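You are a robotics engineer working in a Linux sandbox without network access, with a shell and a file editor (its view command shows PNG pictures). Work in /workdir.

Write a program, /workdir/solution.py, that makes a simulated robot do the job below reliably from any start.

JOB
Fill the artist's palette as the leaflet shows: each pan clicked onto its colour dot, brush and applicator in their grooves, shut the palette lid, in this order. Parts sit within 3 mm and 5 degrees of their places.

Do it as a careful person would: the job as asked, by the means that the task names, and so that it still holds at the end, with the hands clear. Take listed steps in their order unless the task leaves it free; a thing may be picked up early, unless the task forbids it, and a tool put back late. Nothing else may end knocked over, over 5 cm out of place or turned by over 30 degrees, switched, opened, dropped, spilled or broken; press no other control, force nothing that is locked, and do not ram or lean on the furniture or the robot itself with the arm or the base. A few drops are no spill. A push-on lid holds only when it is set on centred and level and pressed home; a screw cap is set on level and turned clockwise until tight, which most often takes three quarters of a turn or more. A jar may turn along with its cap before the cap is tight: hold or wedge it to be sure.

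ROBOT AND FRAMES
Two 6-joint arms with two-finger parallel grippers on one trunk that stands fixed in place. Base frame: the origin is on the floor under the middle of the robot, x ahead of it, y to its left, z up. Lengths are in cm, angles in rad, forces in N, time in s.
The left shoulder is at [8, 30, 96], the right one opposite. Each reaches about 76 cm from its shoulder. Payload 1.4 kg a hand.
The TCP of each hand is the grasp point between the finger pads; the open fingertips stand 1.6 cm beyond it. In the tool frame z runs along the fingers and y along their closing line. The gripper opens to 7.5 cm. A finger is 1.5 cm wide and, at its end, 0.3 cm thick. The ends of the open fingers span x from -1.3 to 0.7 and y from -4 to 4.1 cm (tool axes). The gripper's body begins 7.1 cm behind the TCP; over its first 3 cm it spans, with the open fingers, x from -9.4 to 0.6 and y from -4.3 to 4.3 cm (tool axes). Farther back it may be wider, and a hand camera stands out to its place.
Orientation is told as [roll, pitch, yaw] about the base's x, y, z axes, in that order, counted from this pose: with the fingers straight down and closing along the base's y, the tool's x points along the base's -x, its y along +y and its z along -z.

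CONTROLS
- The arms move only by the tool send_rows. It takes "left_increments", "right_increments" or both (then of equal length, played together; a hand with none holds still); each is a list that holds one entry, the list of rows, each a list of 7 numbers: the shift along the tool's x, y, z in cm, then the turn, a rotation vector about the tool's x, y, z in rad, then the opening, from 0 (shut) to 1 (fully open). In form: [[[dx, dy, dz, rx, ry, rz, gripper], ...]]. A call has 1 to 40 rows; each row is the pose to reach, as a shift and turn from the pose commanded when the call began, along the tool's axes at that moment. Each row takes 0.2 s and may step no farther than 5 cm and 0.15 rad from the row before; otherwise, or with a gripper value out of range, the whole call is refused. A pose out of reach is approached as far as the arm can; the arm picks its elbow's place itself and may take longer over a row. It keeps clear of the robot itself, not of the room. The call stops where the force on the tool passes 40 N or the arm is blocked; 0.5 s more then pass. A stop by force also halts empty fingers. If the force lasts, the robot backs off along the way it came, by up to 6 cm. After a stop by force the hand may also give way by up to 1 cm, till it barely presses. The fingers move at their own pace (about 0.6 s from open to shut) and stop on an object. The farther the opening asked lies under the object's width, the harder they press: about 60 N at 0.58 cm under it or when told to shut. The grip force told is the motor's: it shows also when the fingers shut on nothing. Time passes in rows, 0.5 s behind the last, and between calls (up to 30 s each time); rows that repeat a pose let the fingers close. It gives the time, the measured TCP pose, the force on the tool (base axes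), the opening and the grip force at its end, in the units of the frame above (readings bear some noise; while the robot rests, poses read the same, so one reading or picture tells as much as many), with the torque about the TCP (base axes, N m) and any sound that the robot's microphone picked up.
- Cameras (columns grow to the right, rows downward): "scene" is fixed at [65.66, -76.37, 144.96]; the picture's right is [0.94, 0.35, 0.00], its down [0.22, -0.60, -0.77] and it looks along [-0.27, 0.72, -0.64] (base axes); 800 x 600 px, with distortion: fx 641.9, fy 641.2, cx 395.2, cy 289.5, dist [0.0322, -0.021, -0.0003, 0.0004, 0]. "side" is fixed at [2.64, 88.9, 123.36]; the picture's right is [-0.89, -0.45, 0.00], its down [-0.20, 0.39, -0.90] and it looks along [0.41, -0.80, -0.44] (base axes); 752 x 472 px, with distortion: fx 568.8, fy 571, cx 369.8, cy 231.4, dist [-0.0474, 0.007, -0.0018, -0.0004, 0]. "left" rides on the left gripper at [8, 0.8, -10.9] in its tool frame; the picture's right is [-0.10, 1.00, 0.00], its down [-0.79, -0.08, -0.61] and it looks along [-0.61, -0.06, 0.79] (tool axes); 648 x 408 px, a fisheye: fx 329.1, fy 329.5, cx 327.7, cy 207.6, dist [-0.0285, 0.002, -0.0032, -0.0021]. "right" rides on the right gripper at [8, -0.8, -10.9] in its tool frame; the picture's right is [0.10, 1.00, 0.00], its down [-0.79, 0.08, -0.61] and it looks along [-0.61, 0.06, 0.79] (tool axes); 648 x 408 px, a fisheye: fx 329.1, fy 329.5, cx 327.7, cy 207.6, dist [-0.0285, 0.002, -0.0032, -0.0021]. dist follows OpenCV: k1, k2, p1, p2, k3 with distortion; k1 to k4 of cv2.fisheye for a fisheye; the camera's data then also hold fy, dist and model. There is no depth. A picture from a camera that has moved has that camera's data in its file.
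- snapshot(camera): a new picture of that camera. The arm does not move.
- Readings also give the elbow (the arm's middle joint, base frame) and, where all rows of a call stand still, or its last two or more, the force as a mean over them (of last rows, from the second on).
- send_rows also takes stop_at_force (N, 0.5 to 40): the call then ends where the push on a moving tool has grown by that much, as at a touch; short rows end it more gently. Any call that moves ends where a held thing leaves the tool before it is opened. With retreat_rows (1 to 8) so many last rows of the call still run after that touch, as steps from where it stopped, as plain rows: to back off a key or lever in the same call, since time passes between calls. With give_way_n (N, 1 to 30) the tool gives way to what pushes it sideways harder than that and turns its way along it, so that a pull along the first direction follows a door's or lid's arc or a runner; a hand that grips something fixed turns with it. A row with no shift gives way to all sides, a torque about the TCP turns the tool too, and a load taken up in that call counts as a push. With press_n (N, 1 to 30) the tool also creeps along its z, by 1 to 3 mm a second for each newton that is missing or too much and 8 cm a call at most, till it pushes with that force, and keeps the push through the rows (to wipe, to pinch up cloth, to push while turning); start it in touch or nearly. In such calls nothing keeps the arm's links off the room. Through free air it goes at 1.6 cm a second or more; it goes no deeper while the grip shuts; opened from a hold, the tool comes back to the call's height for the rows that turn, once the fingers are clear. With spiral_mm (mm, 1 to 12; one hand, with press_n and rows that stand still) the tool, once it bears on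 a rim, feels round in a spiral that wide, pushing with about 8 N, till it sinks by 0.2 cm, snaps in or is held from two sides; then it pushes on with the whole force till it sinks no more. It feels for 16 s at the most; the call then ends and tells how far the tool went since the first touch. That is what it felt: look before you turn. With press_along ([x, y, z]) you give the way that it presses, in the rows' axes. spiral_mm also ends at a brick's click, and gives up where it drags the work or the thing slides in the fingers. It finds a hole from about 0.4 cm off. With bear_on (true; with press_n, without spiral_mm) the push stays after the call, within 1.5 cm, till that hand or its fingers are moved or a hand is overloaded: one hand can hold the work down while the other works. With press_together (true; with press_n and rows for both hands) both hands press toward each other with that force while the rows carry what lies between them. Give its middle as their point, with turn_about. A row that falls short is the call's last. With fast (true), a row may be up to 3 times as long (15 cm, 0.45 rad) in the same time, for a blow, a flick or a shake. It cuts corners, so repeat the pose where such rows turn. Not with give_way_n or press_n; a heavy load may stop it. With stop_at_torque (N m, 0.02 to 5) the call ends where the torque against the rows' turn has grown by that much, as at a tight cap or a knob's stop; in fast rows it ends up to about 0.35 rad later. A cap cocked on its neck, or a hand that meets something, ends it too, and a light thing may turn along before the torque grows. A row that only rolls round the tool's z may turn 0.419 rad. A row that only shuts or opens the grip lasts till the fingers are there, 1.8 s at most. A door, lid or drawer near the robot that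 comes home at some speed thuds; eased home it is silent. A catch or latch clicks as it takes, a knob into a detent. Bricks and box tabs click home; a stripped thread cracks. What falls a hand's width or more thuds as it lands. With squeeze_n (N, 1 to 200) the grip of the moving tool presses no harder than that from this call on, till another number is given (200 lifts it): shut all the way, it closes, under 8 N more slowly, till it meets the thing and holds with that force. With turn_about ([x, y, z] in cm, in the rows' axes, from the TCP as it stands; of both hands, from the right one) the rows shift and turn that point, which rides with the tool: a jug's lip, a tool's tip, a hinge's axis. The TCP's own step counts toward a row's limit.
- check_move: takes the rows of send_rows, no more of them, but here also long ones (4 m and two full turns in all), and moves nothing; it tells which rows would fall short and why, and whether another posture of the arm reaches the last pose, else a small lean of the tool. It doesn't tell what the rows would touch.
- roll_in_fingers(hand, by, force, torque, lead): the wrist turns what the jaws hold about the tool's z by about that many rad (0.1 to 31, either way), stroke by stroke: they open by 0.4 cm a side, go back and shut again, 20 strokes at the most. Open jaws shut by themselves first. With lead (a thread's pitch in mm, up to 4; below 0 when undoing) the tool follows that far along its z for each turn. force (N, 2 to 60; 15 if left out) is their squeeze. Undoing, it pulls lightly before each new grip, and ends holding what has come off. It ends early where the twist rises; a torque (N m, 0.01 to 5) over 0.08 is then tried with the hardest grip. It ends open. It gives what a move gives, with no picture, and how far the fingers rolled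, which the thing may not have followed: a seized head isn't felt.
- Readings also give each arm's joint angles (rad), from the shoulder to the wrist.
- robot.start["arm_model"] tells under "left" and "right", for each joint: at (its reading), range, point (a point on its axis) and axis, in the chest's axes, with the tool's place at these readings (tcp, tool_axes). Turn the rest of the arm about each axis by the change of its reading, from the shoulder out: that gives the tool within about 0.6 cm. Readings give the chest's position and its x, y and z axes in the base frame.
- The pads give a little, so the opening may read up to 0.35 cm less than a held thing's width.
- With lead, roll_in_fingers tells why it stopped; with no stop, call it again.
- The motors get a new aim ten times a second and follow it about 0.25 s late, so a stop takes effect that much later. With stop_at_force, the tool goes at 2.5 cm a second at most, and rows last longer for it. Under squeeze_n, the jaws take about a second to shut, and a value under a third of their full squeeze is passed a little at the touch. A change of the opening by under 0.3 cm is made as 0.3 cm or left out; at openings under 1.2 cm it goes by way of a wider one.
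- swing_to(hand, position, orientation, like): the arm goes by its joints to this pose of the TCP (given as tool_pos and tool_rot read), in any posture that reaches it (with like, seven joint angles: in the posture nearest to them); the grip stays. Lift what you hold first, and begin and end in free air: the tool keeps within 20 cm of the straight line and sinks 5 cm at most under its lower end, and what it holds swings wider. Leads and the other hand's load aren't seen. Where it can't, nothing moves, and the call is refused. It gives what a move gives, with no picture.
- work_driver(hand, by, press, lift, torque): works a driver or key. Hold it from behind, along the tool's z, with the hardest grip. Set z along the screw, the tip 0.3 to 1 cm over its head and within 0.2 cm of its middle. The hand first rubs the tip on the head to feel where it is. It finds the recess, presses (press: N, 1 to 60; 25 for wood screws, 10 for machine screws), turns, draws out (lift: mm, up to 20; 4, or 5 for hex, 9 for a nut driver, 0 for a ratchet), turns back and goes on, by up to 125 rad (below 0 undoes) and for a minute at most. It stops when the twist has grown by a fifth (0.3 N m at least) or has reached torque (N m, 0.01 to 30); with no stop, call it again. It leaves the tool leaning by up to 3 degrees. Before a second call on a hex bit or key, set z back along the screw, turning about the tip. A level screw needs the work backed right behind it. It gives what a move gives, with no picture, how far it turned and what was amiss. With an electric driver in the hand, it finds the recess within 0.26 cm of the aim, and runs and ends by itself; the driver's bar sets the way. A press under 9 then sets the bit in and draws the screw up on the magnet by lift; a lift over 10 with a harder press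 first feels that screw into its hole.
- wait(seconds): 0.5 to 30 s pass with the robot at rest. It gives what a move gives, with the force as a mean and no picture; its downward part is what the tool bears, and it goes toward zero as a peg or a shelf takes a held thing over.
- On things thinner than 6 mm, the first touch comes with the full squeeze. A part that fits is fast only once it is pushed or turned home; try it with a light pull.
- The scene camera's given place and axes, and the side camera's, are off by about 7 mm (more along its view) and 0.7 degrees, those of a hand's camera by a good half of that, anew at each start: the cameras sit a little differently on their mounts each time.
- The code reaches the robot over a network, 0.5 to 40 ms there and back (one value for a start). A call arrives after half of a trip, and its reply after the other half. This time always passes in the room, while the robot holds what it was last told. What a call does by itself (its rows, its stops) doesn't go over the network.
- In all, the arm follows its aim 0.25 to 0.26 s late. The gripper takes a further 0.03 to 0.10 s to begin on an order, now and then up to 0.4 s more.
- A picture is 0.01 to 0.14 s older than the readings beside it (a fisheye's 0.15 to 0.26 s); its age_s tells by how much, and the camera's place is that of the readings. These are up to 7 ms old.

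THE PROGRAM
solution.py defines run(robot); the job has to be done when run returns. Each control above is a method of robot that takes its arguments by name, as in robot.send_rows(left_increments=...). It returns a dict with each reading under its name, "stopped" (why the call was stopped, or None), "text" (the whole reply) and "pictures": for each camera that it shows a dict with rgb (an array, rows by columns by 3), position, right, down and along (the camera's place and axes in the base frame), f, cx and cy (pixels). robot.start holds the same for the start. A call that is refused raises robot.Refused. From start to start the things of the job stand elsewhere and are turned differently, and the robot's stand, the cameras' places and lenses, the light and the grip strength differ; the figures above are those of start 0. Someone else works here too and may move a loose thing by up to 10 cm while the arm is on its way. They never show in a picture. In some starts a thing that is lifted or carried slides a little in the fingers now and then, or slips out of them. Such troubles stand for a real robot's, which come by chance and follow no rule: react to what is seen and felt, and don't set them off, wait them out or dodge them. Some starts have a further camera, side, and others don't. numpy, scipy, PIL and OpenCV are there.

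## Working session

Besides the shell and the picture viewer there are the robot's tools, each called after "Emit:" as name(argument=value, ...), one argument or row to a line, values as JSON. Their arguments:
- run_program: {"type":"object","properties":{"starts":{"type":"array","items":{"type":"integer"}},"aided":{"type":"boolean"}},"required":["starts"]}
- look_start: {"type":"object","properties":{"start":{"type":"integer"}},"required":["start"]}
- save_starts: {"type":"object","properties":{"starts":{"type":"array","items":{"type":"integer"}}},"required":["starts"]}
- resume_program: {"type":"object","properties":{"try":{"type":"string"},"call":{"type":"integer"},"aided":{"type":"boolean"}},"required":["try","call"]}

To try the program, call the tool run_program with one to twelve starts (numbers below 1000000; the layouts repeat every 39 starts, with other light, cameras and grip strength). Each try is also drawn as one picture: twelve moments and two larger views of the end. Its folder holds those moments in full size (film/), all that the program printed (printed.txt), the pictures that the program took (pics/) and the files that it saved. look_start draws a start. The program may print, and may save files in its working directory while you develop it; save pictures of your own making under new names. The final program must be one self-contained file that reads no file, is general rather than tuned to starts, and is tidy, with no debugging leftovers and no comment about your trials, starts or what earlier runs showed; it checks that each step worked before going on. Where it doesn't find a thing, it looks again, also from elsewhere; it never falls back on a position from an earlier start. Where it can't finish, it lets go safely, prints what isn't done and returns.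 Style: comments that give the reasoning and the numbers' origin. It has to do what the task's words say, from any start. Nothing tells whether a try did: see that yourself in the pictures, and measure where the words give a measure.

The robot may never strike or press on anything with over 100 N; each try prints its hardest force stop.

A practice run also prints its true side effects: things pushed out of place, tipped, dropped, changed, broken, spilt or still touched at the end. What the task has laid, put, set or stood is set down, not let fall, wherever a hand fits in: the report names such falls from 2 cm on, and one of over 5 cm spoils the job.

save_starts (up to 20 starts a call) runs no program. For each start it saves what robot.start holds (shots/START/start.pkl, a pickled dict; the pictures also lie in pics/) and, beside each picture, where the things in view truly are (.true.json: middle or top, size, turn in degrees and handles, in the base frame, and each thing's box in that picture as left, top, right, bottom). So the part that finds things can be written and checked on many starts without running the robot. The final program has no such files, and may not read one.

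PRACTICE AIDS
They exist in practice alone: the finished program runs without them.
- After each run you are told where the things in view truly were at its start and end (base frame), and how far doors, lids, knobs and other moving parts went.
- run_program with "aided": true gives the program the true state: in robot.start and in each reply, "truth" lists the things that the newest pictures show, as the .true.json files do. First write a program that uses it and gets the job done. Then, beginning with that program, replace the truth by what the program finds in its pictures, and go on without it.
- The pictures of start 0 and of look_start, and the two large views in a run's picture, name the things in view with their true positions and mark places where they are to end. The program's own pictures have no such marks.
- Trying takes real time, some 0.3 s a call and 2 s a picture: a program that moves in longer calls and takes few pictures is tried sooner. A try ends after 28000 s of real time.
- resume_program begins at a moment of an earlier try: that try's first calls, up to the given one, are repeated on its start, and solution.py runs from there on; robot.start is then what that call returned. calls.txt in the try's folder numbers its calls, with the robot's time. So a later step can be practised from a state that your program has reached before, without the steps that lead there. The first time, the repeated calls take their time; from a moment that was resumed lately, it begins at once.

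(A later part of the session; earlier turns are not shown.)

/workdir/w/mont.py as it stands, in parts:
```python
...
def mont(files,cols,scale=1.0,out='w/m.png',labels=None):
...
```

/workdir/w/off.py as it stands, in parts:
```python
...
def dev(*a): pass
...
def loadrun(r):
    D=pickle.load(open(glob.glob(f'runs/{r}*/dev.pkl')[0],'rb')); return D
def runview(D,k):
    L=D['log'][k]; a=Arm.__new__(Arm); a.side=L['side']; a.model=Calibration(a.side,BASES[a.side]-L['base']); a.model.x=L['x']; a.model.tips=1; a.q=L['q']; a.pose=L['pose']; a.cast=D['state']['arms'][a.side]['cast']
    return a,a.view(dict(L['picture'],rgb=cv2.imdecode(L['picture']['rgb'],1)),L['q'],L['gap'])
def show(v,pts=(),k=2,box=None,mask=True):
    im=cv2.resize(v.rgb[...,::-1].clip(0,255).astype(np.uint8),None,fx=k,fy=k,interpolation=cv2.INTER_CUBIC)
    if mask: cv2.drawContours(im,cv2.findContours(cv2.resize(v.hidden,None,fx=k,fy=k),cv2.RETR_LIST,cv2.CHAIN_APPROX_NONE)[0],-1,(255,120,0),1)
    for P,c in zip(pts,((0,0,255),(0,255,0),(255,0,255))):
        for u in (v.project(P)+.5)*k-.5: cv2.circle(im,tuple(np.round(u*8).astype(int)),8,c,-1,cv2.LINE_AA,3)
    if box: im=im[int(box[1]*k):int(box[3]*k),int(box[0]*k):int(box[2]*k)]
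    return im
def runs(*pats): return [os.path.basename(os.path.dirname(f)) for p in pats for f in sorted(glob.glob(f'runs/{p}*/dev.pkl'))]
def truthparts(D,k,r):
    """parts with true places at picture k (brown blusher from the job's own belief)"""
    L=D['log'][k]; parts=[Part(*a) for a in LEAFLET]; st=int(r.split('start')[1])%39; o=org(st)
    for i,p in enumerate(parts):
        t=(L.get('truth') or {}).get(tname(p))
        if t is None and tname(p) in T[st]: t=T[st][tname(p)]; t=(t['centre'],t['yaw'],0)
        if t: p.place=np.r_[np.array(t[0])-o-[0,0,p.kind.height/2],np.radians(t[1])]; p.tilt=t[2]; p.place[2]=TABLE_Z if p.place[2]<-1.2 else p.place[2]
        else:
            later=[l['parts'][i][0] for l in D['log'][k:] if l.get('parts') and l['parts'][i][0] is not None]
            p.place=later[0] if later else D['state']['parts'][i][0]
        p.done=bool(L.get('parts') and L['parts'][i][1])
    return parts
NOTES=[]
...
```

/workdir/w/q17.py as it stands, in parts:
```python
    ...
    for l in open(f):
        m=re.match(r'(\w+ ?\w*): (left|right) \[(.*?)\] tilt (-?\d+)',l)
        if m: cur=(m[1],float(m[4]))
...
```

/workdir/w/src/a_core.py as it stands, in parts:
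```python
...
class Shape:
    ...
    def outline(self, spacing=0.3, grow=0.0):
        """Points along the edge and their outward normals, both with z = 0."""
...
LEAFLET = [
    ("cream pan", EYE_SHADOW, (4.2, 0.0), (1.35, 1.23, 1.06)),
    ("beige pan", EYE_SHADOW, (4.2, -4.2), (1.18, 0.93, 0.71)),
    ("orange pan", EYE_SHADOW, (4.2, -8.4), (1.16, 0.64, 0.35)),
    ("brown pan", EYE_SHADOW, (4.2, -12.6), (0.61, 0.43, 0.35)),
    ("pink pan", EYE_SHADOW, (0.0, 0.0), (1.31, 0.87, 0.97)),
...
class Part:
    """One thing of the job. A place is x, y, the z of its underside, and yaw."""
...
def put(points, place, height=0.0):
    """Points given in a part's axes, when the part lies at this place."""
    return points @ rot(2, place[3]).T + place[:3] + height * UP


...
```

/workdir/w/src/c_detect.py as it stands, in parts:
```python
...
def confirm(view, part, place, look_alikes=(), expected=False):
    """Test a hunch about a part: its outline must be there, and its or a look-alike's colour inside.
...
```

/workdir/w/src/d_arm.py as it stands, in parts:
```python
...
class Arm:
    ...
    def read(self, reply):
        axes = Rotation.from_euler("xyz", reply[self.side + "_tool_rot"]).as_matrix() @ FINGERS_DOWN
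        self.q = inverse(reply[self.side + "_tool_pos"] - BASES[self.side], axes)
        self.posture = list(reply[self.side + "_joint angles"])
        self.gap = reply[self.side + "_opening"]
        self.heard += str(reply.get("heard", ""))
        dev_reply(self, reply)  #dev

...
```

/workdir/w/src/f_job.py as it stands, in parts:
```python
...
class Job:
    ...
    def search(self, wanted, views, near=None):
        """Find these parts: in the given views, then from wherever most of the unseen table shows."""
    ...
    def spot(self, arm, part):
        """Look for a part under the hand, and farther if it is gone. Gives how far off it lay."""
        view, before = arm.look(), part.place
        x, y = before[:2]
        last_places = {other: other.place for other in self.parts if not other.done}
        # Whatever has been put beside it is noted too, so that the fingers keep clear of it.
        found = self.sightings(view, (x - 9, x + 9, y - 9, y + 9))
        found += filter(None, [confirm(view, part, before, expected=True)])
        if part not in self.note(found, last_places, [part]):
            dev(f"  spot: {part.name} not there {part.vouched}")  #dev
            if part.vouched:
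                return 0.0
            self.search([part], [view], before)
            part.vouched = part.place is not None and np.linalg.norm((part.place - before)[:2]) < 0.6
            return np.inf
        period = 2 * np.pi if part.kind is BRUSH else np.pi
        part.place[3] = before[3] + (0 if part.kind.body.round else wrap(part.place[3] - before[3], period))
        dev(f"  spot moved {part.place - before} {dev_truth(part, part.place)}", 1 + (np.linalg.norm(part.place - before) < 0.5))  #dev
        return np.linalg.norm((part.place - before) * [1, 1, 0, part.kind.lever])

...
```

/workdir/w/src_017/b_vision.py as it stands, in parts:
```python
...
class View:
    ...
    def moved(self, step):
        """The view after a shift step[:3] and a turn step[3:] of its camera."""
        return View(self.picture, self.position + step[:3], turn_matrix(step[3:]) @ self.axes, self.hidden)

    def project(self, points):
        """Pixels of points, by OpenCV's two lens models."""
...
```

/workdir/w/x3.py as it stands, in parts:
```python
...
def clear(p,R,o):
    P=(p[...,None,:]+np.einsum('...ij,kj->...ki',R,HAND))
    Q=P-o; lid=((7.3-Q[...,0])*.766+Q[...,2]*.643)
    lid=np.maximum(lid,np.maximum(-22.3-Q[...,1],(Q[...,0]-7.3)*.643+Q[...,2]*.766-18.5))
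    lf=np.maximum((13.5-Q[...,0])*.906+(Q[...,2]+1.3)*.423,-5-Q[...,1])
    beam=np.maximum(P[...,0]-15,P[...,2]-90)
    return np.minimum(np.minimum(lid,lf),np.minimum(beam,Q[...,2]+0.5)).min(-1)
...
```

```bash
cd /workdir && cat > w/q19.py <<'E'
from off import *
ims=[];lab=[]
for r in runs(*sys.argv[1:]):
    D=None; txt=open(f'runs/{r}/dev.txt').read().split('\n'); k=name=None
    for l in txt:
        m=re.match(r'~  picture (\d+)',l); k=int(m[1]) if m else k
        m=re.match(r'(\w+ ?\w*): (left|right) \[',l); name=m[1] if m else name
        m=re.search(r'spot moved.*vs truth \[(.*?)\]',l)
        if 'not there' in l or (m and name!='brown blusher' and np.hypot(*np.array(m[1].split(),float)[:2]+.06)>.45):
            D=D or loadrun(r); a,v=runview(D,k); i=[e[0] for e in LEAFLET].index(name); p=Part(*LEAFLET[i]); pl=D['log'][k]['parts'][i][0]
            tp=truthparts(D,k,r)[i].place
            if 'not there' in l and np.linalg.norm((tp-pl)[:2])>2: continue
            NOTES.clear(); s=confirm(v,p,pl,expected=True); n=NOTES[-1]
            print(r,k,name,'ok' if s else 'NO',{x:np.round(y,2) for x,y in n.items() if x!='place'},'prior',(pl-tp)[:2],'fit',(n['place']-tp)[:2])
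            u=v.project(pl[:3]); b=np.r_[u-[100,75],u+[100,75]]; b+=np.tile(np.maximum(0,-b[:2])-np.maximum(0,b[2:]-[648,408]),2)
            ims.append(show(v,[put(p.kind.face.outline(.4)[0],x,p.kind.height) for x in (pl,n['place'])],k=2,box=list(b.round()))); lab.append(f'{r[4:]}:{k} {name}')
mont(ims,min(4,len(ims)),labels=lab)
E
python w/q19.py 019 017_start80
```

```text
019_start50 36 brown pan NO {'edges': np.float64(0.27), 'shown': np.float64(1.0), 'share': np.float64(1.0), 'tone': array([-0.65,  0.29,  0.16]), 'm': np.float64(0.22)} prior [ 0.034 -0.314] fit [-0.372 -0.129]
019_start50 50 red pan NO {'edges': np.float64(0.0), 'shown': np.float64(1.0), 'share': np.float64(0.23), 'tone': array([-0.13,  0.21,  0.  ]), 'm': np.float64(7.35)} prior [-0.094 -0.048] fit [-0.094 -0.048]
019_start50 99 blue pan ok {'edges': np.float64(0.5), 'shown': np.float64(1.0), 'share': np.float64(1.0), 'tone': array([-0.54, -0.19, -0.49]), 'm': np.float64(0.08)} prior [ 0.003 -0.049] fit [ 0.425 -0.143]
019_start50 136 applicator ok {'edges': np.float64(0.62), 'shown': np.float64(1.0), 'share': np.float64(0.95), 'tone': array([-0.15,  0.4 , -0.12]), 'm': np.float64(1.86)} prior [0.982 0.318] fit [0.779 0.263]
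019_start78 75 green pan NO {'edges': np.float64(0.0), 'shown': np.float64(1.0), 'share': np.float64(0.3), 'tone': array([-0.68, -0.25,  0.44]), 'm': np.float64(0.68)} prior [ 0.668 -1.093] fit [ 0.668 -1.093]
019_start78 82 teal pan NO {'edges': np.float64(0.33), 'shown': np.float64(1.0), 'share': np.float64(1.0), 'tone': array([-0.56, -0.68,  0.03]), 'm': np.float64(0.28)} prior [-0.091 -0.238] fit [-0.372 -0.288]
019_start78 85 teal pan NO {'edges': np.float64(0.27), 'shown': np.float64(1.0), 'share': np.float64(1.0), 'tone': array([-0.51, -0.68,  0.03]), 'm': np.float64(0.27)} prior [-0.16  -0.044] fit [-0.367 -0.126]
017_start80 48 orange pan NO {'edges': np.float64(0.1), 'shown': np.float64(1.0), 'share': np.float64(0.1), 'tone': array([-0.75,  0.55,  0.45]), 'm': np.float64(0.94)} prior [ 0.645 -0.578] fit [ 0.345 -0.8  ]
017_start80 49 brown pan NO {'edges': np.float64(0.27), 'shown': np.float64(1.0), 'share': np.float64(1.0), 'tone': array([-0.98,  0.29,  0.15]), 'm': np.float64(0.37)} prior [-0.173 -0.085] fit [-0.234  0.069]
017_start80 57 brown pan NO {'edges': np.float64(0.2), 'shown': np.float64(1.0), 'share': np.float64(0.73), 'tone': array([-1.34,  0.29,  0.16]), 'm': np.float64(1.59)} prior [-0.303 -0.103] fit [0.073 0.048]
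017_start80 61 brown pan NO {'edges': np.float64(0.3), 'shown': np.float64(1.0), 'share': np.float64(0.87), 'tone': array([-1.26,  0.3 ,  0.16]), 'm': np.float64(1.86)} prior [-0.067  0.075] fit [0.06  0.041]
017_start80 63 brown pan NO {'edges': np.float64(0.2), 'shown': np.float64(1.0), 'share': np.float64(0.8), 'tone': array([-1.26,  0.3 ,  0.17]), 'm': np.float64(1.42)} prior [-0.035 -0.192] fit [-0.197 -0.151]
017_start80 67 brown pan NO {'edges': np.float64(0.23), 'shown': np.float64(1.0), 'share': np.float64(0.7), 'tone': array([-1.18,  0.28,  0.16]), 'm': np.float64(0.38)} prior [0.234 0.226] fit [0.271 0.349]
017_start80 69 brown pan NO {'edges': np.float64(0.2), 'shown': np.float64(1.0), 'share': np.float64(0.77), 'tone': array([-1.35,  0.29,  0.19]), 'm': np.float64(2.7)} prior [-0.22   0.036] fit [0.346 0.154]
017_start80 71 brown pan NO {'edges': np.float64(0.17), 'shown': np.float64(1.0), 'share': np.float64(0.87), 'tone': array([-1.06,  0.29,  0.16]), 'm': np.float64(0.2)} prior [-0.07  -0.278] fit [ 0.011 -0.118]
017_start80 73 brown pan NO {'edges': np.float64(0.17), 'shown': np.float64(1.0), 'share': np.float64(0.83), 'tone': array([-1.34,  0.29,  0.19]), 'm': np.float64(2.69)} prior [-0.193 -0.054] fit [-0.288 -0.108]
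017_start80 75 brown pan NO {'edges': np.float64(0.2), 'shown': np.float64(1.0), 'share': np.float64(0.77), 'tone': array([-1.32,  0.31,  0.19]), 'm': np.float64(2.29)} prior [-0.212 -0.22 ] fit [ 0.253 -0.043]
017_start80 79 brown pan NO {'edges': np.float64(0.2), 'shown': np.float64(1.0), 'share': np.float64(0.87), 'tone': array([-1.27,  0.29,  0.18]), 'm': np.float64(1.89)} prior [-0.084  0.119] fit [-0.011  0.03 ]
017_start80 89 brown pan NO {'edges': np.float64(0.3), 'shown': np.float64(1.0), 'share': np.float64(0.77), 'tone': array([-1.24,  0.28,  0.18]), 'm': np.float64(1.72)} prior [0.134 0.219] fit [0.135 0.229]
017_start80 93 brown pan NO {'edges': np.float64(0.17), 'shown': np.float64(1.0), 'share': np.float64(0.73), 'tone': array([-1.16,  0.27,  0.16]), 'm': np.float64(0.43)} prior [-0.168 -0.09 ] fit [-0.129  0.064]
017_start80 95 brown pan NO {'edges': np.float64(0.2), 'shown': np.float64(1.0), 'share': np.float64(0.77), 'tone': array([-1.23,  0.3 ,  0.17]), 'm': np.float64(0.48)} prior [-0.072 -0.092] fit [0.36  0.225]
017_start80 98 brown pan NO {'edges': np.float64(0.23), 'shown': np.float64(1.0), 'share': np.float64(0.8), 'tone': array([-1.28,  0.3 ,  0.19]), 'm': np.float64(2.06)} prior [-0.17  -0.018] fit [0.241 0.076]
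017_start80 100 brown pan NO {'edges': np.float64(0.27), 'shown': np.float64(1.0), 'share': np.float64(0.8), 'tone': array([-1.1 ,  0.27,  0.14]), 'm': np.float64(0.72)} prior [0.019 0.203] fit [-0.076  0.064]
017_start80 103 brown pan NO {'edges': np.float64(0.27), 'shown': np.float64(1.0), 'share': np.float64(0.83), 'tone': array([-1.17,  0.31,  0.18]), 'm': np.float64(0.76)} prior [ 0.025 -0.048] fit [-0.215 -0.071]
017_start80 105 brown pan NO {'edges': np.float64(0.17), 'shown': np.float64(1.0), 'share': np.float64(0.9), 'tone': array([-1.16,  0.28,  0.15]), 'm': np.float64(0.54)} prior [-0.1   -0.022] fit [-0.061  0.068]
017_start80 108 brown pan NO {'edges': np.float64(0.2), 'shown': np.float64(1.0), 'share': np.float64(0.83), 'tone': array([-1.16,  0.28,  0.16]), 'm': np.float64(0.34)} prior [-0.126 -0.049] fit [-0.149  0.007]
017_start80 110 brown pan NO {'edges': np.float64(0.23), 'shown': np.float64(1.0), 'share': np.float64(0.87), 'tone': array([-1.1 ,  0.27,  0.17]), 'm': np.float64(0.47)} prior [-0.162 -0.028] fit [-0.271 -0.045]
017_start80 112 brown pan NO {'edges': np.float64(0.23), 'shown': np.float64(1.0), 'share': np.float64(0.77), 'tone': array([-1.19,  0.29,  0.17]), 'm': np.float64(0.74)} prior [-0.386 -0.184] fit [0.069 0.03 ]
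017_start80 116 brown pan NO {'edges': np.float64(0.23), 'shown': np.float64(1.0), 'share': np.float64(0.77), 'tone': array([-1.25,  0.28,  0.15]), 'm': np.float64(1.12)} prior [-0.057 -0.047] fit [0.041 0.145]
017_start80 127 brown pan NO {'edges': np.float64(0.27), 'shown': np.float64(1.0), 'share': np.float64(0.87), 'tone': array([-1.25,  0.29,  0.17]), 'm': np.float64(1.66)} prior [-0.239  0.008] fit [0.027 0.048]
017_start80 130 brown pan NO {'edges': np.float64(0.3), 'shown': np.float64(1.0), 'share': np.float64(0.77), 'tone': array([-1.32,  0.31,  0.17]), 'm': np.float64(2.99)} prior [0.032 0.089] fit [ 0.257 -0.005]
017_start80 134 brown pan NO {'edges': np.float64(0.27), 'shown': np.float64(1.0), 'share': np.float64(0.77), 'tone': array([-1.35,  0.31,  0.19]), 'm': np.float64(2.58)} prior [-0.133  0.007] fit [0.17  0.098]
017_start80 137 brown pan NO {'edges': np.float64(0.3), 'shown': np.float64(1.0), 'share': np.float64(0.8), 'tone': array([-1.39,  0.28,  0.19]), 'm': np.float64(2.65)} prior [-0.204  0.043] fit [0.135 0.09 ]
017_start80 139 brown pan NO {'edges': np.float64(0.17), 'shown': np.float64(1.0), 'share': np.float64(0.8), 'tone': array([-1.11,  0.3 ,  0.16]), 'm': np.float64(0.18)} prior [-0.068 -0.052] fit [-0.298 -0.146]
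017_start80 141 brown pan NO {'edges': np.float64(0.3), 'shown': np.float64(1.0), 'share': np.float64(0.77), 'tone': array([-1.21,  0.3 ,  0.18]), 'm': np.float64(0.89)} prior [-0.121 -0.174] fit [0.454 0.161]
017_start80 143 brown pan NO {'edges': np.float64(0.23), 'shown': np.float64(1.0), 'share': np.float64(0.77), 'tone': array([-1.34,  0.31,  0.15]), 'm': np.float64(1.81)} prior [-0.406 -0.208] fit [0.078 0.085]
```

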